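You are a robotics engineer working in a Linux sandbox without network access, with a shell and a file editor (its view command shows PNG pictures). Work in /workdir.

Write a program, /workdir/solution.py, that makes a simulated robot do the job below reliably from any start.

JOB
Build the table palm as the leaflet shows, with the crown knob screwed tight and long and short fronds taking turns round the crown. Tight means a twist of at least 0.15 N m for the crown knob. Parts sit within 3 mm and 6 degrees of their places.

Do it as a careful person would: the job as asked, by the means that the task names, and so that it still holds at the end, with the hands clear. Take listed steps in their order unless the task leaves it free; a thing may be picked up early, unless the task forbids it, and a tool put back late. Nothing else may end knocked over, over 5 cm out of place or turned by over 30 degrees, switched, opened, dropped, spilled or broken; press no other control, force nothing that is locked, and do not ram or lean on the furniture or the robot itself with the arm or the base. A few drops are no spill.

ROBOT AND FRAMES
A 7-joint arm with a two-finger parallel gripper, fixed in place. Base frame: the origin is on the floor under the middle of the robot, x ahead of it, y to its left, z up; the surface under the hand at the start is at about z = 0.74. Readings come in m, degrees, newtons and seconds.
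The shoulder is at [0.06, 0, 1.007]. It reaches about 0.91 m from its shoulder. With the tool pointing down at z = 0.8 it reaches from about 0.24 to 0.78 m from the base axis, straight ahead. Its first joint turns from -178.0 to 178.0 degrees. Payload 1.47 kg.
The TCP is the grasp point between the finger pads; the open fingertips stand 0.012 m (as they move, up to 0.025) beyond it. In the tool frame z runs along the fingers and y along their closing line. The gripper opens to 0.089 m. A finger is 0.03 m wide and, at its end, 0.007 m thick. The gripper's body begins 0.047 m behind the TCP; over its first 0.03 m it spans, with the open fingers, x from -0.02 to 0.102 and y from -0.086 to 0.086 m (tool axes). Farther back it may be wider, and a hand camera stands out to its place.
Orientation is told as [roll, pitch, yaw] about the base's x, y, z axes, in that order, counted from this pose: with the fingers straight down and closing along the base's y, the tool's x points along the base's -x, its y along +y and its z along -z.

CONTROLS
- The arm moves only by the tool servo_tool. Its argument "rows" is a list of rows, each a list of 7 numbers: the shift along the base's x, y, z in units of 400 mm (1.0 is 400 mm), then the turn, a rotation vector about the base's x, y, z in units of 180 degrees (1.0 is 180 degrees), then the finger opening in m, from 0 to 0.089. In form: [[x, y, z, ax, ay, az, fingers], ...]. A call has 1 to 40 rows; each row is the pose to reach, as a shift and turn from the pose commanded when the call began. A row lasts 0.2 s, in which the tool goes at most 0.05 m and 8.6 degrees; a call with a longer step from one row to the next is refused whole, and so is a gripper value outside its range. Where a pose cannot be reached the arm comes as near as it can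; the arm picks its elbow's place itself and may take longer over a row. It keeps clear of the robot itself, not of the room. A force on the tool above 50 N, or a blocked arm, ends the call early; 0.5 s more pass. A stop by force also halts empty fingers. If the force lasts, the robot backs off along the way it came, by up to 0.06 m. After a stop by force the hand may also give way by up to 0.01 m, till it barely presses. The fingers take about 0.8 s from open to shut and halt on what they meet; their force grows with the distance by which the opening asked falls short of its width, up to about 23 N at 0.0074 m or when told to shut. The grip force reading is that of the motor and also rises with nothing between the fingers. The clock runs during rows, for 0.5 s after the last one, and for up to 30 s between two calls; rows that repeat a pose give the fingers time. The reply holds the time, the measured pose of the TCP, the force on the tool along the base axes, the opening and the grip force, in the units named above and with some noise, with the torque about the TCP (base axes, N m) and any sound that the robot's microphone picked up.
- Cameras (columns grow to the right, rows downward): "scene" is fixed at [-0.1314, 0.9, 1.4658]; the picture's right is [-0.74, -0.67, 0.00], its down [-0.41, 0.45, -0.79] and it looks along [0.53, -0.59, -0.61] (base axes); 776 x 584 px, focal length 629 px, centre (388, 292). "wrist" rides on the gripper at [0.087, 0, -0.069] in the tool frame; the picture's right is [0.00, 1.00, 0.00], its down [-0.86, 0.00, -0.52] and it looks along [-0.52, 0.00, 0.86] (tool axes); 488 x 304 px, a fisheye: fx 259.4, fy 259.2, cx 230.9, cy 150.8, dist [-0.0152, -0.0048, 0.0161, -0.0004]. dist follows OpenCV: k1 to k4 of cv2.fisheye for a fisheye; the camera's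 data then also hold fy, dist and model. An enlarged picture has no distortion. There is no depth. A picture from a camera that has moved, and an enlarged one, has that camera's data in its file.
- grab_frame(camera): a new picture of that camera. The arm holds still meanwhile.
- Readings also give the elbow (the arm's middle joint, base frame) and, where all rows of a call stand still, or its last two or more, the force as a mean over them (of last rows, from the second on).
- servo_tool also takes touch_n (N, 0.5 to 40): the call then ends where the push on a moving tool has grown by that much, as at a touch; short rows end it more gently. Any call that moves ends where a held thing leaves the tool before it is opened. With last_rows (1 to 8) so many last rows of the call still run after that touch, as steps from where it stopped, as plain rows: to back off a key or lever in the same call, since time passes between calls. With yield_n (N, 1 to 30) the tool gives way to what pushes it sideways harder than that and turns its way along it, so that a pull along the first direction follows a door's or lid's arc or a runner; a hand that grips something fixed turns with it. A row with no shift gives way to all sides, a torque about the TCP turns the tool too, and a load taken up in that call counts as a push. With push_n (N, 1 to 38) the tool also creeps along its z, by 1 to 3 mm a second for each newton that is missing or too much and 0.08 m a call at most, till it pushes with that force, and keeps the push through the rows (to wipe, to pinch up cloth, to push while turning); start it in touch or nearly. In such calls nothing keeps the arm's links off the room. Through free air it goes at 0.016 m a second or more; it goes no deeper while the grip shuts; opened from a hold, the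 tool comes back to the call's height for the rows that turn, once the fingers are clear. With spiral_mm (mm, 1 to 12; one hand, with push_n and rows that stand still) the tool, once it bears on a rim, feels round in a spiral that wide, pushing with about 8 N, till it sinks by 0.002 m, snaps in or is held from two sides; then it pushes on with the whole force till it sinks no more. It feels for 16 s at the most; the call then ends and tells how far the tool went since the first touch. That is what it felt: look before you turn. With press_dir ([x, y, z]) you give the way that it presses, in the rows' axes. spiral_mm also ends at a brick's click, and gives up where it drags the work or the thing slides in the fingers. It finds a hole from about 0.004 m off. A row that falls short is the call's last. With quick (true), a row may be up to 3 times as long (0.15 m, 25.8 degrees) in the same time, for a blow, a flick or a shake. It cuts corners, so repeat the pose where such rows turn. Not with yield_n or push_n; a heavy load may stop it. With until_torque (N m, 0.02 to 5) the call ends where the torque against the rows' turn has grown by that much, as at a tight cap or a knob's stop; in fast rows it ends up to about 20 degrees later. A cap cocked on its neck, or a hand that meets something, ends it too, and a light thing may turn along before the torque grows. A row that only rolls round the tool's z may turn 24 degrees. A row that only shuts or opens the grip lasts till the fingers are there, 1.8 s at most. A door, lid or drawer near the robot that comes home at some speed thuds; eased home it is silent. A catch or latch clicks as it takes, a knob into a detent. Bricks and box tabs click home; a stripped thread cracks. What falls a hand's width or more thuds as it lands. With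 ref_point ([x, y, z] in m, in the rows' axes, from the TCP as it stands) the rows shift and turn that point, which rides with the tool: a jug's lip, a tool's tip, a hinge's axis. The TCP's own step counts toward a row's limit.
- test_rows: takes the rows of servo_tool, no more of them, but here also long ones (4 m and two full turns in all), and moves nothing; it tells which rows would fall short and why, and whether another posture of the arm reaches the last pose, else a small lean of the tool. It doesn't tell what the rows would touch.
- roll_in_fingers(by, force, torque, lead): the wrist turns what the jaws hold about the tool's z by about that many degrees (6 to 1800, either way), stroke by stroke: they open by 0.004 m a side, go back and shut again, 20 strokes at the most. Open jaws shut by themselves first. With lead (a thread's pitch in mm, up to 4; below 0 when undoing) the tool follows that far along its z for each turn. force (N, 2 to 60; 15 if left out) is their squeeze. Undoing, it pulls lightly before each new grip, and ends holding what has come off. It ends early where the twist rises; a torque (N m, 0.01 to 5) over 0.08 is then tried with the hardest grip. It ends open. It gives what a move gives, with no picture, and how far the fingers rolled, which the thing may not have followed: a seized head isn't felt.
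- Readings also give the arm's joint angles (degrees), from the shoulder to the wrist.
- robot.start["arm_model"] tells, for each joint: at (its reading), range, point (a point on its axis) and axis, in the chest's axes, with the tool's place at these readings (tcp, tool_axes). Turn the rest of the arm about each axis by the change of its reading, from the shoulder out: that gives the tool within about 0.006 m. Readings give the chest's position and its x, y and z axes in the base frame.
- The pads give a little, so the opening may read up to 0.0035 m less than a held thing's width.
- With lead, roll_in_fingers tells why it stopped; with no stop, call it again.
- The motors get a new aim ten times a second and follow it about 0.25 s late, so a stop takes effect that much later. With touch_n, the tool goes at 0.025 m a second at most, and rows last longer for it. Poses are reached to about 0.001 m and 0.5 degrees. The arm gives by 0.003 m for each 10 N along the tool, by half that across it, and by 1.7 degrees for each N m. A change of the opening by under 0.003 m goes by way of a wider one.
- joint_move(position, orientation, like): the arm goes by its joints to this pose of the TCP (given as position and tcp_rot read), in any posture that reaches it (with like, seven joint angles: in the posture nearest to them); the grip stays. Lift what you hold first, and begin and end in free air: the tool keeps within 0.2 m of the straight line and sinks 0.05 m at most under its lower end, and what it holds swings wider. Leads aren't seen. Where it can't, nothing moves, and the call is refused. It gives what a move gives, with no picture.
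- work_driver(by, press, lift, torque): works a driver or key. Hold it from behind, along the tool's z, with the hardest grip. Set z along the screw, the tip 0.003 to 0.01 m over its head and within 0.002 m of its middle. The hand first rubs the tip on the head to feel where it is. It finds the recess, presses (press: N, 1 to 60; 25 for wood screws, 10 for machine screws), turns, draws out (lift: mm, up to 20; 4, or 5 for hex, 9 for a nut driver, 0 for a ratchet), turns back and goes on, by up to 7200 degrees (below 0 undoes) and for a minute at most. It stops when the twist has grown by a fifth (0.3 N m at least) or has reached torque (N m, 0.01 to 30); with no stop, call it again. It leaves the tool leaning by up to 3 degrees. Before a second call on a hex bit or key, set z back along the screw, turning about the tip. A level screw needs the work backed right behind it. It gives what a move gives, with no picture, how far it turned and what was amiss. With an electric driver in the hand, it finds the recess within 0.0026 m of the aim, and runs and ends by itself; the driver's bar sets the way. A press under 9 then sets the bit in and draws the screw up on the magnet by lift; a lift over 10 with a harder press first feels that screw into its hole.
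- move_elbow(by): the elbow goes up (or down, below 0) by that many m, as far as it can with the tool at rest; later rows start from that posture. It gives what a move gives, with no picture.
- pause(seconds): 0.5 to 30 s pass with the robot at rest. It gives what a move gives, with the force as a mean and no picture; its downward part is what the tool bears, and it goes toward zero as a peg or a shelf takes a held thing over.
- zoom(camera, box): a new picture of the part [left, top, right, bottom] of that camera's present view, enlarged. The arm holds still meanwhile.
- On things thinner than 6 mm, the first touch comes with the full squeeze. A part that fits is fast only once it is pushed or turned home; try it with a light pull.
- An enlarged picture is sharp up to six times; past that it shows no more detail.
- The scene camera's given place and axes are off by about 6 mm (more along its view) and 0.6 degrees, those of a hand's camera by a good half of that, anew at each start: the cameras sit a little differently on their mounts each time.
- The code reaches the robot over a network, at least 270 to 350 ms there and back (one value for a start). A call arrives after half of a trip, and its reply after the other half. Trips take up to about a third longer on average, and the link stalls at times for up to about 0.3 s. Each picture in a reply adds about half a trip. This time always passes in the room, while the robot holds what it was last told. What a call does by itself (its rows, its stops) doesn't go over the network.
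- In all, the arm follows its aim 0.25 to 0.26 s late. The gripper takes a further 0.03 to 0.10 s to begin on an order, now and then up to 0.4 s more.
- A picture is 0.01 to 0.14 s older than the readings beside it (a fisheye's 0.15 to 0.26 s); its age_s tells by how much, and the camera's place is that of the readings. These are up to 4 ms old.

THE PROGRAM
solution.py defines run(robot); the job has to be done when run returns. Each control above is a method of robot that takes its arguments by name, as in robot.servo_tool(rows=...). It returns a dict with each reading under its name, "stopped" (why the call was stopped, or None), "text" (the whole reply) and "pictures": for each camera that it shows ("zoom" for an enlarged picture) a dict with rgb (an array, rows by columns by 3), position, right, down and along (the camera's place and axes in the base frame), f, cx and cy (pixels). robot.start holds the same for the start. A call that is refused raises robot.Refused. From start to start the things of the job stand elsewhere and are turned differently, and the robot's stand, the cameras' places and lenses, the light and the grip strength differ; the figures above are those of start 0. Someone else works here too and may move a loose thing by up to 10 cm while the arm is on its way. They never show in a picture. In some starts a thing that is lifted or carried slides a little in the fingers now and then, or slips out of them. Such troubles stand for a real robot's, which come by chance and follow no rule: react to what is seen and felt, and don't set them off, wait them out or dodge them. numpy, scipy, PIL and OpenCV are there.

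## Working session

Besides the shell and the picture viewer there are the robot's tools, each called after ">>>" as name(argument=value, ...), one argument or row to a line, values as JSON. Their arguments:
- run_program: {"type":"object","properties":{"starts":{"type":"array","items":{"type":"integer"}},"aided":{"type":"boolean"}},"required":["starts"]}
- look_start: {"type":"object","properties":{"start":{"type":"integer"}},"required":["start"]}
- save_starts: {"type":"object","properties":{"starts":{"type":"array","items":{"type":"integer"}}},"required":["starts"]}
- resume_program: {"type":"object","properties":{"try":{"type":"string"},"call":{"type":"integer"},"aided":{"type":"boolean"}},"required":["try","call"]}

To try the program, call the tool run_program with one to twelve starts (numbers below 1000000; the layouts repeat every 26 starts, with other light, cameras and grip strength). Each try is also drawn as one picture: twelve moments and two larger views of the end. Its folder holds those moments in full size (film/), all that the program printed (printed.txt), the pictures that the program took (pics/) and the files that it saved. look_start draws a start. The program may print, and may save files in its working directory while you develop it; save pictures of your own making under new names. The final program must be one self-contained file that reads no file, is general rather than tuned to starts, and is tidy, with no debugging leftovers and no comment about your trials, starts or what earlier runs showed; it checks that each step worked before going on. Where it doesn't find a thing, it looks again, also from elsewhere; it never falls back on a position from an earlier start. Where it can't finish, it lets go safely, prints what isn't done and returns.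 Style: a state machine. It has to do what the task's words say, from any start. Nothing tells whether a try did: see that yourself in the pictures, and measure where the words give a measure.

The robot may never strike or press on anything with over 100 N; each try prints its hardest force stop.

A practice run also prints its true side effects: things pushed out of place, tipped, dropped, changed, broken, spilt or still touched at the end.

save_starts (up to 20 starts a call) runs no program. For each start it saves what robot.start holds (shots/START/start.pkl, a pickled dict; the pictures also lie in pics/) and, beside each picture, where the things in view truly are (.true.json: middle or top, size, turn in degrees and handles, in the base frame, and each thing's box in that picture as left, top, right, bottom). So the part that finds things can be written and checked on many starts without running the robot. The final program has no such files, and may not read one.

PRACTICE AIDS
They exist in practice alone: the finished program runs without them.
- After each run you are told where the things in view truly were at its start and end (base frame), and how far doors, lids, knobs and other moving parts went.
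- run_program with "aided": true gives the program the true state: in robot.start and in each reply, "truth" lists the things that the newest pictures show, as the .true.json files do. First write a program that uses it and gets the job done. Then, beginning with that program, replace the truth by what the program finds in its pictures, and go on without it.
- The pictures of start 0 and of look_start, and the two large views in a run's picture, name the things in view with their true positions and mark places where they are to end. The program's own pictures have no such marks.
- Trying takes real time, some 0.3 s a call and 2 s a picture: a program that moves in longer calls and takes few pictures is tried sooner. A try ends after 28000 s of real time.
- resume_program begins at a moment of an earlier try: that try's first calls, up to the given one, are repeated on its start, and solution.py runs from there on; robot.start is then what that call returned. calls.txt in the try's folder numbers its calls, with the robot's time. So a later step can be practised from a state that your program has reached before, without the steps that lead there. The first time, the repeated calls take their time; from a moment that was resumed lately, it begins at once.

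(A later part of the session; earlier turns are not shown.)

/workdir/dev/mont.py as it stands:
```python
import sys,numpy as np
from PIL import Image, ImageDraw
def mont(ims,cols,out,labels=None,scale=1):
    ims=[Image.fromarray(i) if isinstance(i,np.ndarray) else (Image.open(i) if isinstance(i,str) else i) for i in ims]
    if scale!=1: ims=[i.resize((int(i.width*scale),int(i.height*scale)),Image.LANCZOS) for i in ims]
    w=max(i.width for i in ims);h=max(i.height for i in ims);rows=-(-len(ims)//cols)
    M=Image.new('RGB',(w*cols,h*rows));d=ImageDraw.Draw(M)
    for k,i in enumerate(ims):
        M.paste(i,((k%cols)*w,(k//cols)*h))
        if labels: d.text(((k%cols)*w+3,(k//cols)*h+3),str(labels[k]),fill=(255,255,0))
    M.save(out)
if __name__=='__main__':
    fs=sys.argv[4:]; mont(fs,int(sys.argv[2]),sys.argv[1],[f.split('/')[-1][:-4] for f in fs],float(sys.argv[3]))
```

```bash
cd /workdir; ls; wc -l src/*; ls runs | tail -15; cat dev/off.py
```

```text
dev
pics
runs
shots
solution.py
src
start0
   282 src/a_core.py
    98 src/b_view.py
   228 src/c_fit.py
   132 src/d_find.py
   479 src/e_parts.py
   143 src/f_site.py
   326 src/g_plan.py
   281 src/h_arm.py
   602 src/i_job.py
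  2571 total
021_start0
022_start0
023_start0
024_start0
025_start130
025_start131
025_start132
025_start133
025_start135
025_start137
025_start138
025_start139
025_start140
025_start141
mock113
import sys;sys.path.insert(0,'/workdir/dev')
from sol import *
import pickle,time,json,glob
from mont import mont
np.set_printoptions(precision=4,suppress=True,linewidth=200)
def old(s):
    D=pickle.load(open(f'/workdir/runs/009_start{s}/log.pkl','rb'));cam=CameraSetup();V=[]
    for e in D['log']:
        if e['cam']=='wrist':
            v=View(e['pic'],cam,pose(e['R'],e['p']),e['opening']);v.tag=e['tag'];V.append(v)
    for v in V: v.update()
    return V,D,cam
def stream(path):
    out=[]
    with open(path,'rb') as f:
        while True:
            try: out.append(pickle.load(f))
            except EOFError: return out
def load(run,calibrated=True):
    d=glob.glob(f'/workdir/runs/{run}')[0];E=stream(d+'/views.pkl');cam=CameraSetup();V=[]
    cam.offsets=[e['off'] for e in E]
    if calibrated: cam.mount=E[-1]['mount'];cam.gains=E[-1]['gains']
    for e in E:
        v=View.__new__(View);v.raw=e['raw'];v.size=v.raw.shape[1::-1];v.focal=e['f'];v.centre=e['c'];v.camera=cam;v.tool=e['tool'];v.opening=e['opening'];v.told=e['told']
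        v.tag=e['tag'];v.e=e;v.index=len(V);v.update();V.append(v)
    return V,pickle.load(open(d+'/start.pkl','rb')),cam
KINDS={k.name:k for k in TRUNK+[KNOB,LONG,SHORT]}
def states(run):
    d=glob.glob(f'/workdir/runs/{run}')[0];st=pickle.load(open(d+'/start.pkl','rb'));out=[]
    for name,call,nv,table,pot,leaflet,rack,boards,loose,built,part,inh,goal in stream(d+'/states.pkl'):
        s=Site(table,Kinematics(st).shoulder);s.pot,s.leaflet,s.rack,s.boards=pot,leaflet,rack,boards
        s.loose=[Part(KINDS[n],T) for n,T in loose];s.built=[Part(KINDS[n],T) for n,T in built]
        p=None if not part else next((q for q in s.loose if q.kind.name==part[0] and np.allclose(q.pose,part[1])),Part(KINDS[part[0]],part[1]))
        out.append(dict(name=name,call=call,view=nv,site=s,part=p,in_hand=inh,goal=goal))
    return out
def overlay(v,pts=(),size=None,colour=(255,0,0),gamma=1):
    im=(255*(v.raw/255)**gamma).astype(np.uint8).copy()
    for P in pts:
        for q in v.project(P): cv2.circle(im,tuple(int(x) for x in q.clip(-999,999).round()),1,colour,-1)
    return im
def outline(v,kind,T,im=None,colour=(255,0,0)):
    im=v.raw.copy() if im is None else im
    c,_=cv2.findContours(np.uint8(v.draw(kind.bodies(T))),cv2.RETR_LIST,cv2.CHAIN_APPROX_NONE);cv2.drawContours(im,c,-1,colour,1);return im
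import re
def calls(run):
    C={}
    for l in open(glob.glob(f'/workdir/runs/{run}')[0]+'/calls.log'):
        m=re.search(r"t ([\d.]+) (\[.*?\]) (\[.*?\]) F (\[.*?\]) M (\[.*?\]) w (\S+)",l)
        if m: C[int(l.split()[0])]=(pose(Rotation.from_euler('xyz',eval(m[3]),degrees=True).as_matrix()@TOOL_DOWN,eval(m[2])),np.array(eval(m[4])),float(m[6]),l)
    return C
class Stub:
    Refused=KeyError
    def __init__(s,st): s.start=st
def arm_at(st,v,tool=None,width=None):
    a=Arm(Stub(st));a.tool=v.tool.copy() if tool is None else tool;a.aim=a.tool.copy();a.joints=v.e['joints'].copy();a.width=v.opening if width is None else width;a.opening=a.width;return a
def state_at(S,call,name):
    return [s for s in S if s['call']<=call and s['name']==name][-1]
```

```bash
cd /workdir; cat src/h_arm.py
```

```text
# ---------------------------------------------------------------- moving and looking

class Arm:
    """Moves the robot, keeps track of its commanded pose and takes its pictures."""
    ROW_SHIFT, ROW_TURN = 0.045, 8.2

    def __init__(self, robot):
        self.robot = robot
        self.joints_model = Kinematics(robot.start)
        self.lens = robot.start["pictures"]["wrist"]
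        self.camera = CameraSetup()
        self.read(robot.start)
        self.aim = self.tool.copy()
        self.opening = WIDE_OPEN
        self.load = None

    def read(self, reply):
        self.reply = reply
        self.tool = pose(Rotation.from_euler("xyz", reply["tcp_rot"], degrees=True).as_matrix() @ TOOL_DOWN,
                         reply["position"])
        self.joints = np.array(reply["joint angles"], float)
        self.width = reply["opening"]
        self.force = np.array(reply.get("mean force", reply["wrist_force"]), float)
        return reply

    def command(self, name, **arguments):
        """Calls a control that moves the tool in its own way."""
        try:
            self.read(getattr(self.robot, name)(**arguments))
        except self.robot.Refused as refusal:
            raise Trouble(f"{name} was refused: {refusal}")
        self.aim = self.tool.copy()
        if self.load is not None and (self.width < 0.003 or "held thing left" in (self.reply["stopped"] or "")):
            self.load = None
            raise Lost("the part has slipped out of the fingers")
        return self.reply

    def follow(self, poses, opening=None, **options):
        """Runs the tool through the poses, a row each. Returns why it stopped early, or None."""
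        if opening is not None:
            self.opening = float(np.clip(opening, 0, WIDE_OPEN))
        for first in range(0, len(poses), 39):
            part = poses[max(first - 1, 0):first + 39]
            if np.greater(gap(self.aim, part[0]), (0.0495, 8.5)).any():
                return "the arm has fallen behind"
            rows = [[*((T[:3, 3] - self.aim[:3, 3]) / 0.4), *(rotvec_of(T[:3, :3] @ self.aim[:3, :3].T) / 180),
                     self.opening] for T in part]
            stopped = self.command("servo_tool", rows=np.round(rows, 6).tolist(), **options)["stopped"]
            if stopped:
                return stopped
            distance, angle = gap(self.tool, part[-1])
            if "push_n" in options or "yield_n" in options or distance > 0.008 or angle > 4:
                continue
            if np.linalg.norm(self.force) > 2.5:
                self.aim = part[-1].copy()
            elif distance < 0.0016 and angle < 0.8:
                self.aim = blend(part[-1], self.tool, 0.3)
        return None

    def line(self, goal, step=ROW_SHIFT, rest=0, **options):
        """A straight move. Returns why it stopped early, or None."""
        distance, angle = gap(self.aim, goal)
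        count = int(max(distance / step, angle / self.ROW_TURN)) + 1
        return self.follow([blend(self.aim, goal, (i + 1) / count) for i in range(count)] + [goal] * rest, **options)

    def settle(self, goal):
        for _ in range(2):
            distance, angle = gap(self.tool, goal)
            if distance < 0.0006 and angle < 0.35:
                break
            self.line(goal, rest=1)

    def grip(self, opening):
        self.follow([self.aim] * 2, opening)

    def ease_grip(self):
        """Holds on so lightly that the load can turn between the pads."""
        self.grip(self.width - 0.0022)

    def weight(self):
        """What the hand bears."""
        self.command("pause", seconds=1.5)
        return -self.force[2]

    def outline(self):
        """Points of the hand and its load, in the tool frame."""
        corners = hand_corners(self.width).reshape(-1, 3)
        return corners if self.load is None else np.vstack([corners, self.load])

    def clearance(self, obstacles, tool):
        """The least distance of the hand and its load from the obstacles."""
        clear = obstacles.hand(tool, self.width)
        return clear if self.load is None else min(clear, obstacles.cloud(apply(tool, self.load)))

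    def elbow_room(self, obstacles, joints):
        """The least distance of the arm's links from the obstacles; below 0 where there is no posture."""
        return -1.0 if joints is None else obstacles.arm(self.joints_model.links(joints))

    def raised(self, tool, joints, height, obstacles):
        """Joints that lift the tool to this height, drawing it in or out where the reach ends or the arm has no room."""
        if tool[2, 3] >= height:
            return joints
        inward = unit((self.joints_model.shoulder - tool[:3, 3]) * [1, 1, 0])
        for draw in (0, 0.04, -0.04, 0.09, -0.09, 0.15):
            found = self.joints_model.solve(shifted(tool, Z * (height - tool[2, 3]) + inward * draw), joints)
            if self.elbow_room(obstacles, found) > 0.005:
                return found
        return None

    def rows_along(self, corners):
        """Joints and poses along straight lines in joint space, as far apart as rows may be."""
        path, last = [], self.aim
        for a, b in zip(corners, corners[1:]):
            done = 0.0
            while done < 1 and np.abs(b - a).max() > 1e-6:
                share = min(1 - done, 14 / np.abs(b - a).max())
                while True:
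                    joints = a + (done + share) * (b - a)
                    tool = self.joints_model.forward(joints)[0]
                    distance, angle = gap(last, tool)
                    excess = max(distance / self.ROW_SHIFT, angle / self.ROW_TURN)
                    if excess <= 1:
                        break
                    share *= 0.97 / excess
                path.append((joints, tool))
                done, last = done + share + 1e-9, tool
        return path

    def ways(self, now, goal, posture, obstacles):
        """Ways to the goal as corners in joint space: first those high enough even if things were moved, the low ones first."""
        def is_high(joints):
            points = apply(self.joints_model.forward(joints)[0], self.outline())
            return (points[:, 2] > obstacles.canopy(points)).all()

        wariness = (False,) if gap(self.aim, goal)[0] < 0.05 else (True, False)
        for aside, wary in itertools.product((0, 0.04, 0.09), wariness):
            tools = [shifted(T, aside * obstacles.way_out(T[:3, 3])) for T in (self.aim, goal)]
            low = [self.joints_model.solve(T, joints) if aside else joints for T, joints in zip(tools, (now, posture))]
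            for height in (0, 0.82, 0.85, 0.89, 0.94, 1.0, 1.04, 1.08, 1.13, 1.2, 1.27):
                high = [None if joints is None else self.raised(T, joints, height, obstacles) for T, joints in zip(tools, low)]
                if any(joints is None for joints in high):
                    continue
                half = np.mean(high, 0)
                half = self.raised(self.joints_model.forward(half)[0], half, height - 0.01, obstacles)
                if half is not None and (not wary or all(map(is_high, np.linspace(high, half, 5).reshape(-1, 7)))):
                    yield [now, low[0], high[0], half, high[1], low[1], posture]

    def route(self, goal, posture, obstacles):
        """The first way to the goal that keeps well clear of the obstacles, else the one with most room, else None."""
        def clearances(joints, tool):
            return np.array([self.clearance(obstacles, tool), self.elbow_room(obstacles, joints)])

        def room(joints, tool):
            need = np.min([clear - 0.002 + 0.15 * gap(T, tool)[0] for T, clear in ends], axis=0, initial=0.025)
            return 1 + ((clearances(joints, tool) - need) / np.maximum(need, 0.005)).min()

        now = self.joints_model.solve(self.aim, self.joints)
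        now = self.joints if now is None else now
        ends = [(self.aim, clearances(now, self.aim)), (goal, np.maximum(clearances(posture, goal), [-np.inf, 0.006]))]
        best, most = None, 0.2
        for corners in self.ways(now, goal, posture, obstacles):
            path = self.rows_along(corners)
            halves = [((a[0] + b[0]) / 2, blend(a[1], b[1], 0.5)) for a, b in zip(path, path[1:])]
            least = np.inf
            for point in path + halves:
                least = min(least, room(*point))
                if least <= most:
                    break
            else:
                best, most = path + [(posture, goal)], least
            if most >= 1:
                break
        return best

    def restore_posture(self, planned, obstacles):
        """Brings the elbow back to its planned place, if the hand has room for the little swing that this takes."""
        model = self.joints_model
        planned = model.solve(self.tool, planned)
        if planned is None or model.drift(self.joints, planned) < 0.015:
            return
        half = (self.joints + planned) / 2
        if self.clearance(obstacles, model.forward(half)[0]) > 0.008 and self.elbow_room(obstacles, half) > 0:
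            angles = Rotation.from_matrix(self.tool[:3, :3] @ TOOL_DOWN).as_euler("xyz", degrees=True)
            self.command("joint_move", position=self.tool[:3, 3].tolist(), orientation=angles.tolist(), like=planned.tolist())

    def follow_route(self, path, obstacles):
        """Follows a route stretch by stretch, as rows let the elbow drift. Returns why it stopped early, or None."""
        model = self.joints_model
        while path:
            expected, limit = self.joints, model.drift(self.joints, path[0][0]) + 0.03
            for count, (planned, tool) in enumerate(path, 1):
                expected = model.solve(tool, expected)
                if expected is None or model.drift(expected, planned) > limit:
                    break
            stopped = self.follow([tool for _, tool in path[:count]])
            if stopped:
                return stopped
            self.restore_posture(planned, obstacles)
            path = path[count:]
        return None

    def travel(self, goal, obstacles):
        """Goes to the goal round the obstacles. Returns False where it finds no way."""
        posture = self.joints_model.posture(goal)
        for _ in range(3 if self.elbow_room(obstacles, posture) > 0 else 0):
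            path = self.route(goal, posture, obstacles)
            if path is None:
                break
            stopped = self.follow_route(path, obstacles)
            if not stopped and 0.003 < gap(self.tool, goal)[0] < 0.015:
                self.follow([self.aim])
                self.line(goal, rest=1)
            distance, angle = gap(self.tool, goal)
            if distance < 0.004 and angle < 2:
                return True
            if stopped and np.linalg.norm(self.force) > 8:
                self.line(shifted(self.aim, 0.03 * unit(self.force)))
                raise Trouble("the hand met something on its way")
        return False

    def pixel(self, tool, target):
        """Where the target lies in the fisheye picture, and how far away."""
        ray = apply(inverse(tool @ CAMERA), target)
        off_axis = np.arctan2(np.hypot(*ray[:2]), ray[2])
        return self.lens["f"] * off_axis * unit(ray[:2]) + [self.lens["cx"], self.lens["cy"]], np.linalg.norm(ray)

    def shoot(self, target, radius):
        """An enlarged wrist picture of a ball round the target."""
        self.follow([self.aim])
        centre, distance = self.pixel(self.tool, target)
        size = np.array(self.lens["rgb"].shape[1::-1])
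        half = max(self.lens["f"] * np.arctan2(radius, distance), 30)
        centre = np.clip(centre, [half, 12], size - [half, 12])
        reach = np.minimum(half, np.minimum(centre, size - centre))
        try:
            reply = self.robot.zoom(camera="wrist", box=np.r_[centre - reach, centre + reach].round().astype(int).tolist())
        except self.robot.Refused as refusal:
            raise Trouble(f"zoom was refused: {refusal}")
        return View(reply["pictures"]["zoom"], self.camera, self.tool, self.width)

    def eye_pose(self, target, eye, side, bearing=17.0):
        """The tool pose with the camera at the eye, on this side of the hand, and the target clear of the fingers."""
        out, ray = heading(side), target - eye
        pitch = np.degrees(np.arctan2(ray @ out, -ray[2])) + bearing
        rotation = frame(heading(side, pitch - 90), out)
        return pose(rotation, eye - rotation @ CAMERA[:3, 3])

    def look(self, target, radius, obstacles, distance=0.28, slant=20, apart=()):
        """Goes to the nearest pose with a free view of the target and takes a picture.

        The line of sight leans by about the slant and differs from those of the views in apart.
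        """
        own = hand_corners(self.width)[:12].reshape(-1, 3)
        own = unit((own if self.load is None else np.vstack([own, self.load])) - CAMERA[:3, 3])
        size = np.array(self.lens["rgb"].shape[1::-1])
        outward = azimuth_of(target - self.joints_model.shoulder)
        sides = [azimuth_of(self.aim[:3, 0])] + [outward + turn for turn in range(-135, 136, 45)]
        options = []
        for around, (further, lean) in itertools.product(range(0, 360, 30), ((0, 1), (0.1, 1), (0.04, 1.6), (0.06, 0.5))):
            direction = heading(outward + around, 90 - slant * lean)
            spread = min([angle_between(direction, view.eye - target) for view in apart] + [90])
            eye = target + (distance + further) * direction
            cost = 60 * obstacles.hides(eye, target, radius / 2) + 30 * further + 5 * abs(lean - 1) + max(1.6 * slant - spread, 0)
            for side, bearing in itertools.product(sides, (17, 28)):
                tool = self.eye_pose(target, eye, side, bearing)
                spot, _ = self.pixel(tool, target)
                ray = unit(apply(inverse(tool), target) - CAMERA[:3, 3])
                free = np.arccos((own @ ray).max()) * (distance + further) / radius
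                if (spot > 25).all() and (spot < size - 25).all():
                    shift, turn = gap(self.aim, tool)
                    options.append((cost + max(shift / 0.06, turn / 11) + abs(wrap(side - outward)) / 40
                                    + 60 * max(0.8 - free, 0), tool))
        tools = (tool for _, tool in sorted(options, key=lambda option: option[0])
                 if all(self.clearance(obstacles, shifted(tool, rise * Z)) > 0.025 for rise in (0, 0.05, 0.1, 0.15))
                 and self.joints_model.is_easy(tool) and self.elbow_room(obstacles, self.joints_model.posture(tool)) > 0.035)
        for tool in itertools.islice(tools, 8):
            if self.travel(tool, obstacles):
                return self.shoot(target, radius)
        raise Trouble("no place to look from")
```

```bash
cd /workdir; cat src/e_parts.py
```

```text
# ---------------------------------------------------------------- the parts

def filled(pieces, step):
    """Points all through convex pieces, about a step apart."""
    spans = [np.linspace(piece[a], piece[b], int(2 * np.ptp(piece, axis=0).max() / step) + 2).reshape(-1, 3)
             for piece in pieces for a, b in [np.triu_indices(len(piece), 1)]]
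    points = np.vstack(list(pieces) + spans)
    return points[np.unique(np.floor(points / step), axis=0, return_index=True)[1]]


def lathed(*profile):
    """A convex body of revolution, from pairs of radius and height in mm."""
    return np.vstack([circle(radius / 1000, z / 1000, 20) for radius, z in profile])


def box(length, width, low, high):
    return grid((-length / 2, length / 2), (-width / 2, width / 2), (low, high))


class Round(Shape):
    """A part of the trunk, or the knob. Its frame is in the middle of its underside, z up."""
    SPACING = 0.002

    def __init__(self, name, profile, smooth, width, grip, tilts, tints):
        """The profile runs from the underside to the top; its smooth corners show only in the outline."""
        super().__init__([lathed(*profile)])
        self.name, self.width, self.tilts, self.tints = name, width, tilts, tints
        self.tip_height, self.grip_height = np.array(grip) / 1000
        self.profile = np.array([(0, 0), *profile, (0, profile[-1][1])]) / 1000
        self.normals = unit(np.diff(self.profile, axis=0))[:, ::-1] * [1, -1]
        self.height = self.profile[-1, 1]
        top = self.profile[self.profile[:, 1] == self.height, 0].max()
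        self.cloud = np.vstack([filled(self.pieces, 0.006)] + [circle(r, self.height, 40) for r in np.arange(top, 0, -0.004)])
        self.hole, self.rim = loop(circle(0.0055, self.height, 60)), loop(circle(top, self.height, 60))
        circles = [loop(circle(r, z, int(2 * np.pi * r / self.SPACING))) for r, z in self.profile[1:-1]]
        self.circles = np.vstack(circles)
        self.corner = np.concatenate([np.full(len(points), k) for k, points in enumerate(circles)])
        self.sharp = ~np.isin(self.corner, smooth)

    def edges(self, view, T):
        """The curves that this view shows of the part."""
        eye = apply(inverse(T), view.eye)
        offsets = (self.normals * (self.profile[:-1] - [0, eye[2]])).sum(1)
        outward = unit(self.circles[:, :2]) @ eye[:2]
        below, above = (self.normals[band, 0] * outward > offsets[band] for band in (self.corner, self.corner + 1))
        curves = [self.circles[(below ^ above) | (below & self.sharp)]]
        for a, b, reach, offset in zip(self.profile, self.profile[1:], self.normals[:, 0] * np.hypot(*eye[:2]), offsets):
            for turn in np.degrees(np.arccos(offset / reach)) * np.array([1, -1]) if abs(offset) < reach else ():
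                first, last = (r * heading(azimuth_of(eye) + turn) + z * Z for r, z in (a, b))
                line = np.linspace(first, last, int(np.linalg.norm(b - a) / self.SPACING) + 2)[1:]
                curves.append(np.hstack([line, np.tile(unit(last - first), (len(line), 1))]))
        return np.vstack(curves)

    def colour_share(self, view, points):
        """The share of the points that show the part's colour."""
        return view.sample(coloured(view, self.tints), view.project(points)).mean() / 255

    def leans(self, tilt):
        """Whether it takes a prop to lie at this tilt."""
        return np.abs(np.subtract(self.tilts, tilt)).min() > 8

    def resting(self, tilt, yaw, place):
        """Its pose with its middle over the place and its lowest point on it."""
        turn = spin(yaw * Z) @ spin(tilt * Y)
        return pose(turn, place - (turn @ self.middle) * [1, 1, 0] - (self.points @ turn[2]).min() * Z)


class Frond(Shape):
    """A frond. Its frame is where the tab meets the stalk, the tab pointing down and the blade along x."""
    TAB, THICKNESS, BREADTH = 0.018, 0.008, 0.0125
    SAG = pose(spin(3.3 * Y), [0.001, 0, 0.0015])

    def __init__(self, name, stalk, rib, widths, sweep, droop, margin, rests):
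        stalk = np.insert(np.vstack([[(-4, 0), (4, 0)], stalk]), 1, 0, axis=1) / 1000
        u = np.linspace(0, 1, 24)[:, None]
        spine = np.hstack([(1 - u) ** 3, 3 * u * (1 - u) ** 2, 3 * u * u * (1 - u), u ** 3]) @ np.insert(rib, 1, 0, axis=1) / 1000
        along = unit(np.gradient(spine, axis=0, edge_order=2))
        width = np.polynomial.chebyshev.chebval(2 * u - 1, widths) / 1000
        rise = along * np.polyval(sweep, width) - np.cross(along, Y) * np.polyval(droop, width)
        tips = [spine + rise + side * width * Y for side in (1, -1)]
        leaflets = [np.stack([spine - 0.0035 * along, belly - 0.0018 * along, tip, belly + 0.0018 * along,
                              spine + 0.0035 * along], 1) for tip in tips for belly in [0.2 * spine + 0.8 * tip]]
        joints = np.vstack([stalk[3:5].mean(0), spine[2::3]])
        girth = np.linspace(0.002, 0.0006, len(joints))[:, None, None] * np.array([Y, -Y, Z - X, X - Z])
        ribs = [np.vstack((joints[:, None] + girth)[i:i + 2]) for i in range(len(joints) - 1)]
        tab = np.vstack([box(0.008, 0.005, -0.0155, 0), box(0.0056, 0.0026, -self.TAB, 0)])
        super().__init__([np.vstack([stalk + 0.0035 * Y, stalk - 0.0035 * Y]), tab, *np.vstack(leaflets), *ribs])
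        self.name, self.cloud, self.tip = name, filled(self.pieces, 0.004), spine[-1]
        self.heel, self.neck = 0.004 * Z, stalk[2:5].mean(0)
        self.blade_cloud = filled(np.vstack(leaflets), 0.004)
        self.blade = Obstacles([(filled([side[0] for side in leaflets], 0.002), 0.0025),
                                (filled(np.vstack([side[1:] for side in leaflets]), 0.003), margin)], lambda points: -1.0, None)
        self.stalk_marks = np.linspace(self.heel, self.neck, 8)
        self.blade_marks = np.vstack([(0.3 * spine + 0.7 * tip)[1::3] for tip in tips] + [spine[[0, 8, 16, 23]]])
        self.belly_pitch = dict(rests)[0]
        self.rests = [self.lying(roll, pitch) for roll, pitch in rests]
        self.rests.append(pose(spin(3 * Y), (BOARD_HEIGHT + self.TAB) * Z - self.middle[0] * X))

    def lying(self, roll, pitch):
        turn = spin(pitch * Y) @ spin(roll * X)
        return pose(turn, [*(-turn @ self.middle)[:2], -(self.points @ turn[2]).min()])


BROWN, YELLOW = ((-0.6, 0.2), (-0.16, 0.65)), ((-0.45, 0.45), (-0.02, 1.5))
GREEN, BRASS = ((0.15, 0.2), (0.55, 0.95)), ((-0.55, 0.5), (0.1, 1.8))
FOOT = Round("trunk foot", [(5.5, 0), (7.5, 0), (27, 0), (26.8, 9), (17.3, 26), (5.5, 26)], [3],
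             0.053, (2, 5), (0, 120, 180), BROWN)
SECTION = Round("trunk section", [(5.5, 0), (7.5, 0), (14.3, 0), (15.1, 6), (18.7, 25), (14, 27), (5.5, 27)], [3, 5],
                0.036, (9, 24), (0, 82, 180), BROWN)
COCONUTS = Round("coconut ring", [(5.5, 0), (16, 0), (22, 2), (25.5, 8), (22, 14), (16, 16), (5.5, 16)], [2, 3, 4],
                 0.048, (2, 7), (0, 90), YELLOW)
CROWN = Round("crown", [(5.5, 0), (26, 0), (29, 5), (29, 22), (5.5, 22)], [], 0.058, (5, 14), (0, 90, 180), GREEN)
KNOB = Round("crown knob", [(2.7, 0), (9, 0), (9, 6), (12.8, 7), (12.8, 22), (2, 30)], [2, 3, 4, 5],
             0.0255, (8, 15), (0, 90), BRASS)
LONG = Frond("long frond", [(35.6, 23.1), (34.4, 29.6), (28.2, 30.2), (-3.9, 10.3)],
             [(36.8, 29.1), (65.5, 54.0), (111.9, 36.8), (123.5, 13.4)], (18.4, -3.4, -7.3), (0.395, -0.001), (0.29, -0.0027),
             0.0055, [(0, 13), (180, -18), (72, 0), (-72, 0)])
SHORT = Frond("short frond", [(26.1, 31.4), (26.0, 39.2), (18.8, 40.6), (-3.9, 10.9)],
              [(23.8, 40.6), (35.6, 73.5), (75.4, 88.3), (96.9, 73.1)], (16.4, -3.0, -6.6), (0.265, 0.0006), (0.18, 0.0002),
              0.003, [(68, 11), (-68, 11), (0, 42), (180, -48)])
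TRUNK = [FOOT] + [SECTION] * 4 + [COCONUTS, CROWN]
ROUNDS = [FOOT, SECTION, COCONUTS, CROWN, KNOB]
SLOTS = [pose(spin(45 * k * Z), 0.02035 * heading(45 * k) + CROWN.height * Z) for k in range(8)]
SLOT_EDGES = rectangle(0.0086, 0.0056, count=6)
HOLDER_EDGES = np.vstack([rectangle(*HOLDER_SIZE, count=8), SLOT_EDGES])
CROWN_EDGES = np.vstack([CROWN.rim] + [np.hstack([apply(slot, SLOT_EDGES[:, :3]), SLOT_EDGES[:, 3:] @ slot[:3, :3].T])
                                        for slot in SLOTS])


class Part:
    """One of the things to build with, where it was last seen."""

    def __init__(self, kind, T, quality=1.0):
        self.kind, self.pose, self.quality = kind, T, quality
        self.moved = self.inspected = self.cornered = False

    @property
    def middle(self):
        return apply(self.pose, self.kind.middle)

    @property
    def is_sure(self):
        return self.quality > (0.8 if self.kind is KNOB else 0.88 if isinstance(self.kind, Frond) else 0.92)

    @property
    def tilt(self):
        return angle_between(self.pose[:3, 2], Z)

    @property
    def bodies(self):
        return self.kind.bodies(self.pose)

    @property
    def cloud(self):
        return apply(self.pose, self.kind.cloud)


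def soft(excess, width):
    return np.clip(0.5 + excess / width, 0, 1)


def greenness(view):
    def make():
        a, b = view.tint
        leafy = 0.7 * (a + b - 0.42 - 12 / (view.rgb[..., 1] + 6))
        return soft(np.minimum(np.minimum(leafy, a + 0.2 * b - 0.1), b + 0.05), 0.2)
    return view.cached("greenness", make)


def brassiness(view):
    def make():
        a, b = view.tint
        return cv2.morphologyEx(soft(np.minimum(b + 0.3 * a - 0.5, 0.2 - a), 0.2), cv2.MORPH_CLOSE, np.ones((5, 5)))
    return view.cached("brassiness", make)


def coloured(view, tints):
    """255 where the tint lies between these two."""
    return view.cached(tints, lambda: cv2.inRange(cv2.merge(view.tint), *tints))


def showing(views, point):
    return [view for view in views if view.sample(view.free, view.project(point[None]))[0] > 0.99]


def ridges(view):
    """How clear an edge there is, from 0 to 255, at every pixel and across each of eight directions."""
    def make():
        width = max(0.0006 * view.focal / (view.eye[2] - TABLE_HEIGHT), 1.0)
        image = cv2.GaussianBlur(contrast(view), (0, 0), 0.6 * width)
        gx, gy = (cv2.Sobel(image, cv2.CV_32F, *order, scale=width / 4) for order in ((1, 0), (0, 1)))
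        xx, xy, yy = (cv2.transform(product, np.ones((1, 3))) for product in (gx * gx, gx * gy, gy * gy))
        slopes = [np.sqrt(np.abs(c * c * xx + 2 * c * s * xy + s * s * yy)) for c, s, _ in np.float32(circle(1, count=16)[:8])]
        return np.dstack([np.uint8(255 * np.clip((slopes[k] - 0.5 * slopes[k - 4]) / 0.08, 0, 1)) for k in range(8)])
    return view.cached("ridges", make)


def edge_evidence(view, curves, T, shifts, mask):
    """For each shift of the curves, the sum of the edges along them, and the number of their points in sight."""
    pixels, normals = across(view, curves, T)
    seen = view.sample(mask, pixels) > 0.99
    spots = pixels[seen] + (view.project(T[:3, 3] + shifts) - view.project(T[:3, 3]))[:, None]
    columns, rows = (spots + 0.5).clip(0, np.array(view.size) - 1).astype(int).transpose(2, 0, 1)
    directions = np.round(np.arctan2(normals[seen, 1], normals[seen, 0]) * 8 / np.pi).astype(int) % 8
    return ridges(view)[rows, columns, directions].sum(1) / 255, seen.sum()


def roundness(view):
    """How fully edges enclose each pixel, at the same distance on opposite sides."""
    def make():
        cell = 0.002 * view.focal / 0.52
        size = tuple(int(side / cell) for side in view.size)
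        total = np.zeros(size[::-1], np.float32)
        for k, direction in enumerate(circle(1, count=16)[:8, :2]):
            edges = cv2.dilate(cv2.resize(ridges(view)[..., k] * view.free, size, interpolation=cv2.INTER_AREA), None)
            sides = [[cv2.warpAffine(edges, np.column_stack([np.eye(2), np.round(side * r * direction)]), size)
                      for r in range(4, 18)] for side in (1, -1)]
            total += np.minimum(*sides).max(0) / 8 / 255
        return cv2.resize(cv2.GaussianBlur(total, (0, 0), 1), view.size)
    return view.cached("roundness", make)


def slots_up(views, T):
    """The crown's pose, turned over if the face that is best in sight shows slots where it should not, or none where it should."""
    view = max(views, key=lambda view: abs(unit(view.eye - T[:3, 3]) @ T[:3, 2]))
    facing = unit(view.eye - T[:3, 3]) @ T[:3, 2]
    ring = apply(T, circle(SLOTS[0][0, 3], CROWN.height * (facing > 0), 64))
    slotted = abs(np.fft.rfft(view.sample(contrast(view), view.project(ring))[:, 1])[8]) > 2.0
    return T if abs(facing) < 0.4 or slotted == (facing > 0) else T @ pose(spin(180 * X), CROWN.height * Z)


def judge_round(views, kind, T, covers):
    """The round part at this pose with its quality, and how much of the pictures it explains."""
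    near, core = grid(*[(-0.0005, 0, 0.0005)] * 2, [0]), apply(T, 0.8 * kind.cloud[::5] + 0.2 * kind.middle)
    total = count = 0.0
    for view in views:
        mask = open_to(view, covers)
        sums, seen = edge_evidence(view, kind.edges(view, T), T, near, mask)
        total += sums.max() * min(kind.colour_share(view, core) / max(0.6 * view.sample(mask, view.project(core)).mean(), 0.01), 1)
        count += seen
    quality = total / max(count, 0.4 * len(kind.edges(views[0], T)) * len(views))
    return Part(kind, T, quality), (total - 0.45 * count) / len(views)


def fit_round(views, kind, T, covers):
    """Refines the pose of a round part, and judges it."""
    if kind is KNOB:
        T, overlap, sights = fit_outline(views, kind, T, ANYHOW, (0.003, 0.0015, 0.0007), brassiness, covers, 0.1)
        return Part(kind, T, overlap * min(sights / 0.4, 1)), 150 * (overlap - 0.6)
    T = fit_edges(views, kind.edges, T, ANYHOW, (0.003, 0.002, 0.001), stiffness=0.1, covers=covers)[0]
    if kind is CROWN:
        T = fit_edges(views, kind.edges, slots_up(views, T), ANYHOW, (0.002, 0.001), stiffness=0.1, covers=covers)[0]
    return judge_round(views, kind, T, covers)


def guess_rests(views, kind, places, tilts, reach, covers):
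    """The likeliest poses of a round part within reach of the places, from the edges alone."""
    if kind is KNOB:
        return [kind.resting(tilt, yaw, places[0]) for tilt, yaw in [(0, 0)] + [(90, yaw) for yaw in range(0, 360, 60)]]
    steps, masks, guesses = np.linspace(-reach, reach, 15), [open_to(view, covers) for view in views], []
    shifts = grid(steps, steps, [0])
    for tilt, place in itertools.product(tilts, places):
        best, most = None, -np.inf
        for yaw in range(0, 360, 12) if tilt % 180 else (0,):
            T, gain = kind.resting(tilt, yaw, place), 0
            for view, mask in zip(views, masks):
                total, count = edge_evidence(view, kind.edges(view, T)[::2], T, shifts, mask)
                gain = gain + cv2.dilate(np.float32(total - 0.45 * count).reshape(len(steps), -1), np.ones((2, 2)))
            if gain.max() > most:
                best, most = shifted(T, shifts[gain.argmax()]), gain.max()
        guesses.append((most * (1 - 0.1 * kind.leans(tilt)), best))
    return [T for _, T in sorted(guesses, key=lambda guess: -guess[0])[:3]]


def identify(views, site, place, reach, covers, leaning=()):
    """The round part near the place that explains most of the pictures, or None. It may also lean at these tilts."""
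    floors = sorted(set(site.floor(place + circle(0.015, count=8))), reverse=True)
    places, fits = [np.r_[place[:2], floor] for floor in floors], []
    for kind in ROUNDS:
        if np.mean([kind.colour_share(view, place + circle(0.009, count=16)) for view in views]) > 0.4:
            tilts = [*kind.tilts, *filter(kind.leans, leaning)]
            fits += [fit_round(views, kind, T, covers) for T in guess_rests(views, kind, places, tilts, reach, covers)]
    least = max([0.78] + [part.quality - 0.07 for part, _ in fits if not part.kind.leans(part.tilt)])
    return max((fit for fit in fits if fit[0].quality > (0.78 if fit[0].kind is KNOB else least)), default=[None],
               key=lambda fit: fit[1] * (1 - 0.12 * fit[0].kind.leans(fit[0].tilt)))[0]


def find_rounds(views, site, field, ground, covers):
    """The round parts that lie at about the height of the ground, whichever way up."""
    def taken(place, parts):
        return any(np.linalg.norm((part.middle - place)[:2]) < 0.4 * part.kind.width + 0.006 for part in parts)

    level, found, parts = ground + 0.018, [], []
    score = cv2.GaussianBlur(field.lay(views, lambda view: roundness(view) * open_to(view, covers), level), (0, 0), 1.5)
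    while score.max() > 0.72 and len(found) < 40:
        cell = cv2.minMaxLoc(score)[3]
        cv2.circle(score, cell, round(0.016 / field.step), 0, -1)
        place = np.r_[field.low + field.step * np.array(cell), level]
        seeing = sorted(showing(views, place), key=lambda view: np.linalg.norm(view.eye - place))[:3]
        if seeing and not taken(place, [part for part in found if part.quality > 0.93]):
            for part in filter(None, [identify(seeing, site, place, 0.012, covers)]):
                found.append(Part(part.kind, part.pose, part.quality if len(seeing) > 1 else min(part.quality, 0.8)))
    for part in sorted(found, key=lambda part: -part.quality - 0.1 * (part.kind in (FOOT, COCONUTS))):
        if not taken(part.middle, parts):
            parts.append(part)
    return parts


def guess_fronds(views, field, ground, covers):
    """Rough poses of fronds, the likeliest first, from the colours of stalk and blade."""
    masks = {id(view): greenness(view) * ~view.draw(covers, 1) for view in views}
    colours = {"stalk": lambda a, b: a < 0.45,
               LONG: lambda a, b: (b < 0.27 + 0.6 * a) & (a > 0.25),
               SHORT: lambda a, b: (b > 0.27 + 0.6 * a) & (a > 0.3)}
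    images = {(name, id(view)): cv2.dilate(masks[id(view)] * (0.3 + 0.7 * np.float32(test(*view.tint))), None)
              for name, test in colours.items() for view in views}
    layers, guesses = {}, []
    for kind in (LONG, SHORT):
        names = ["stalk"] * 2 * len(kind.stalk_marks) + [kind] * len(kind.blade_marks)
        for rest in kind.rests:
            marks = apply(rest, np.vstack([kind.stalk_marks, kind.stalk_marks, kind.blade_marks]))
            keys = [(name, round(z / 0.008)) for name, z in zip(names, marks[:, 2])]
            for name, level in set(keys) - set(layers):
                layers[name, level] = field.lay(views, lambda view: images[name, id(view)], ground + 0.008 * level)
            score, turned = field.search([layers[key] for key in keys], marks, range(0, 360, 6))
            guesses += [Part(kind, T @ rest, quality) for quality, T in field.peaks(score, turned, ground, 0.015, 0.5)]
    return sorted(guesses, key=lambda guess: -guess.quality)


def fit_frond(views, frond, site, covers, cells, **options):
    """Refines a frond's pose. A tab that stands in a holder is left out of the comparison."""
    if site.holder_of(frond) is not None:
        covers = covers + [apply(frond.pose, box(0.012, 0.01, -Frond.TAB - 0.002, 0))]
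    T, overlap, sights = fit_outline(views, frond.kind, frond.pose, ANYHOW, cells, greenness, covers, **options)
    return Part(frond.kind, T, overlap * min(sights / 0.5, 1))


def find_fronds(views, site, field, ground, covers):
    """The fronds that stand or lie at about the height of the ground."""
    def blade(frond):
        return apply(frond.pose, frond.kind.blade_marks).mean(0)

    def others(frond=None):
        return covers + [body for other in fronds if other is not frond for body in other.bodies]

    guesses, fronds = guess_fronds(views, field, ground, covers), []
    for _ in range(16):
        if not guesses:
            break
        rivals = [guess for guess in guesses if np.linalg.norm(blade(guess) - blade(guesses[0])) < 0.025]
        seeing = sorted(showing(views, blade(rivals[0])), key=lambda view: np.linalg.norm(view.eye - blade(rivals[0])))[:4]
        best = Part(None, None, 0.0)
        for rival in rivals[:8]:
            if best.quality < 0.88:
                best = max(best, fit_frond(seeing, rival, site, others(), (0.005, 0.003)), key=lambda frond: frond.quality)
        guesses = [guess for guess in guesses if guess not in rivals]
        if best.quality > 0.6:
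            fronds.append(best)
            tree = cKDTree(best.cloud)
            guesses = [guess for guess in guesses
                       if np.median(tree.query(apply(guess.pose, guess.kind.blade_marks))[0]) > 0.012]
    fronds = [fit_frond(showing(views, blade(frond)), frond, site, others(frond), (0.002, 0.001)) for frond in fronds]
    return [frond for frond in fronds if frond.quality > 0.65]


def refit(views, part, site):
    """A part's pose from close pictures, with a quality that tells whether it is there at all."""
    kind, covers = part.kind, site.covers(part)
    if isinstance(kind, Frond):
        found = fit_frond(views, part, site, covers, (0.003, 0.0015, 0.0007))
        if site.holder_of(found) is not None:
            roll = np.degrees(np.arcsin(found.pose[2, 1])) * unit(np.cross(found.pose[:3, 1], Z))
            found.pose = nudged(found.pose, np.r_[0, 0, 0, -roll], np.zeros(3))
        return found if found.quality > 0.7 else None
    found = fit_round(views, kind, part.pose, covers)[0]
    if found.tilt < (25 if kind is KNOB else 5):
        T = kind.resting(0, 0, np.r_[found.middle[:2], site.floor(found.middle[None])])
        found.pose = (fit_outline(views, kind, T, SHIFT, (0.001, 0.0005), brassiness, covers, 0.3) if kind is KNOB else
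                      fit_edges(views, kind.hole, shifted(T, (found.middle[2] - apply(T, kind.middle)[2]) * Z), SHIFT, (0.0015, 0.001)))[0]
        found.pose[2, 3] = T[2, 3] if abs(found.pose[2, 3] - T[2, 3]) < 0.003 else found.pose[2, 3]
    return found if found.quality > 0.75 else None


def on_trunk(view, part):
    """Whether the part's top shows its colour, and evenly, on either side of the rod."""
    top = apply(part.pose, part.kind.height * Z)
    arcs = [top + 0.0138 * np.array([heading(azimuth_of(top - view.eye) + side * turn) for turn in range(45, 91, 5)]) for side in (1, -1)]
    return all(part.kind.colour_share(view, arc) > 0.75 and view.sample(contrast(view), view.project(arc))[:, 1].std() < 0.17
               for arc in arcs)


def guess_crown(views, wide_views, site):
    """The crown's pose to a degree or so: from its rim and its dark slots, and in wide pictures from its fronds."""
    def darkness(T):
        return -sum(view.sample(contrast(view), view.project(apply(T, slots)))[:, 1].mean() for view in views)

    def leafiness(T):
        return sum(np.mean([view.sample(greenness(view), view.project(apply(T, marks))).mean()
                            for view in showing(wide_views, apply(T, marks.mean(0)))] or [0.5]) for marks in blades)

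    crown = site.crown()
    rim = fit_edges(views, CROWN.rim, crown.pose, SLIDE, (0.004, 0.002), covers=site.covers(crown))[0]
    slots = [slot[:3, 3] + 0.002 * k * slot[:3, 0] for slot in SLOTS for k in (-1, 0, 1)]
    blades = [apply(inverse(crown.pose) @ frond.pose, frond.kind.blade_marks) for frond in site.planted()]
    turned = {turn: pose(spin((azimuth_of(rim[:3, 0]) + turn) * Z), rim[:3, 3]) for turn in range(-60, 61)}
    rough = max(range(-50, 51), key=lambda turn: leafiness(turned[turn]) - abs(turn) / 150)
    return max((turned[rough + turn] for turn in (range(-8, 9) if blades else range(-22, 23))),
               key=lambda T: darkness(T) + 3 * leafiness(T))


def fit_crown(views, site, covers=()):
    """The pose of the crown on the trunk from its rim and its slots, or None."""
    crown = site.crown()
    above = [body for part in site.loose + site.built if part.middle[2] > crown.middle[2] for body in part.bodies]
    T, support = fit_edges(views, CROWN_EDGES, crown.pose, FLAT, (0.002, 0.0012, 0.001), stiffness=0.05,
                           covers=above + list(covers))
    return T if support > 0.45 else None


def palm_still_there(view, site, covers):
    """Whether the crown, or else the knob or the pot, is seen in its place."""
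    T = fit_crown([view], site, covers)
    if T is not None:
        return np.less(gap(T, site.crown().pose), (0.002, 3)).all()
    knob = next(part for part in site.built if part.kind is KNOB)
    fronds = [body for frond in site.planted() for body in frond.bodies] + covers
    T, overlap, _ = fit_outline([view], KNOB, knob.pose, SLIDE, (0.002, 0.001), brassiness, fronds)
    pot = fit_pot([view], site.pot, covers=site.covers()[1:] + covers)
    return (overlap > 0.55 and gap(T, knob.pose)[0] < 0.003) or (pot is not None and gap(pot, site.pot)[0] < 0.002)


def still_there(view, part, site):
    """False if the picture shows the part's place, and the part is not in it."""
    kind, covers = part.kind, site.covers(part)
    if kind in TRUNK:
        T = fit_edges([view], kind.edges, part.pose, SLIDE, (0.003, 0.0015), covers=covers)[0]
        return gap(T, part.pose)[0] < 0.004 and judge_round([view], kind, T, covers)[0].quality > 0.72
    T, overlap, sights = fit_outline([view], kind, part.pose, SLIDE, (0.002, 0.001), brassiness if kind is KNOB else greenness, covers)
    return (overlap > 0.55 and gap(T, part.pose)[0] < 0.004) or sights < 0.15


def fit_holder(views, holder, site):
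    """The pose of an empty holder from close pictures, or None."""
    covers = [body for part in site.loose for body in part.bodies]
    T = fit_edges(views, HOLDER_EDGES, holder, SLIDE, (0.004, 0.003, 0.002), covers=covers)[0]
    T, support = fit_edges(views, SLOT_EDGES, T, SLIDE, (0.0015, 0.001), covers=covers)
    return T if support > 0.6 else None


def fit_in_hand(view, part, site):
    """The pose of a part that may have slid down between the pads and turned about their closing line.

    One picture hardly tells how far a frond has sunk: without clear evidence it has only turned, and its tab never sinks.
    """
    kind, closing, none = part.kind, view.tool[:3, 1], np.zeros(3)
    down = unit(closing * closing[2] - Z)
    freedom = np.array([[*closing, *none], [*np.cross(closing, down), *none], [*down, *none], [*none, *closing]])
    if kind is KNOB:
        return part.pose
    if kind in TRUNK:
        T, support = fit_edges([view], kind.hole, part.pose, freedom, (0.004, 0.003, 0.0015, 0.0006),
                               stiffness=np.array([0.05, 0.5, 0.01, 0.05]))
        return T if support > 0.5 else part.pose
    covers = [body for other in site.loose + site.built if other.kind in (CROWN, LONG, SHORT) for body in other.bodies]
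    about, cells = apply(inverse(part.pose) @ view.tool, 0.012 * Z), (0.004, 0.003, 0.0015, 0.001)
    _, unmoved, sights = fit_outline([view], kind, part.pose, freedom[:1], cells, greenness, covers)
    starts = [part.pose] + [nudged(part.pose, np.r_[sunk * down, turn * closing], about)
                            for sunk, turn in itertools.product((0, 8), (-26, -13, 13, 26)) if unmoved < 0.7]
    T, overlap, _ = max((fit_outline([view], kind, start, freedom, cells, greenness, covers, np.array([0.3, 1, 0.3, 0.1]), about)
                         for start in starts), key=lambda fit: fit[1] - 0.002 * gap(fit[0], part.pose)[1])
    if max(overlap, unmoved) < 0.58 and sights > 0.1:
        raise Trouble(f"the {kind.name} does not sit in the fingers as it should")
    if overlap < unmoved + 0.13:
        T = fit_outline([view], kind, part.pose, freedom[[0, 3]], cells, greenness, covers, 0.1, about)[0]
        turn = rotvec_of(T[:3, :3] @ part.pose[:3, :3].T)
        return nudged(part.pose, np.r_[none, 0.7 * turn], about) if sights > 0.6 and np.linalg.norm(turn) > 2 else part.pose
    return shifted(T, max(apply(part.pose, -Frond.TAB * Z)[2] - apply(T, -Frond.TAB * Z)[2], 0) * Z)
```

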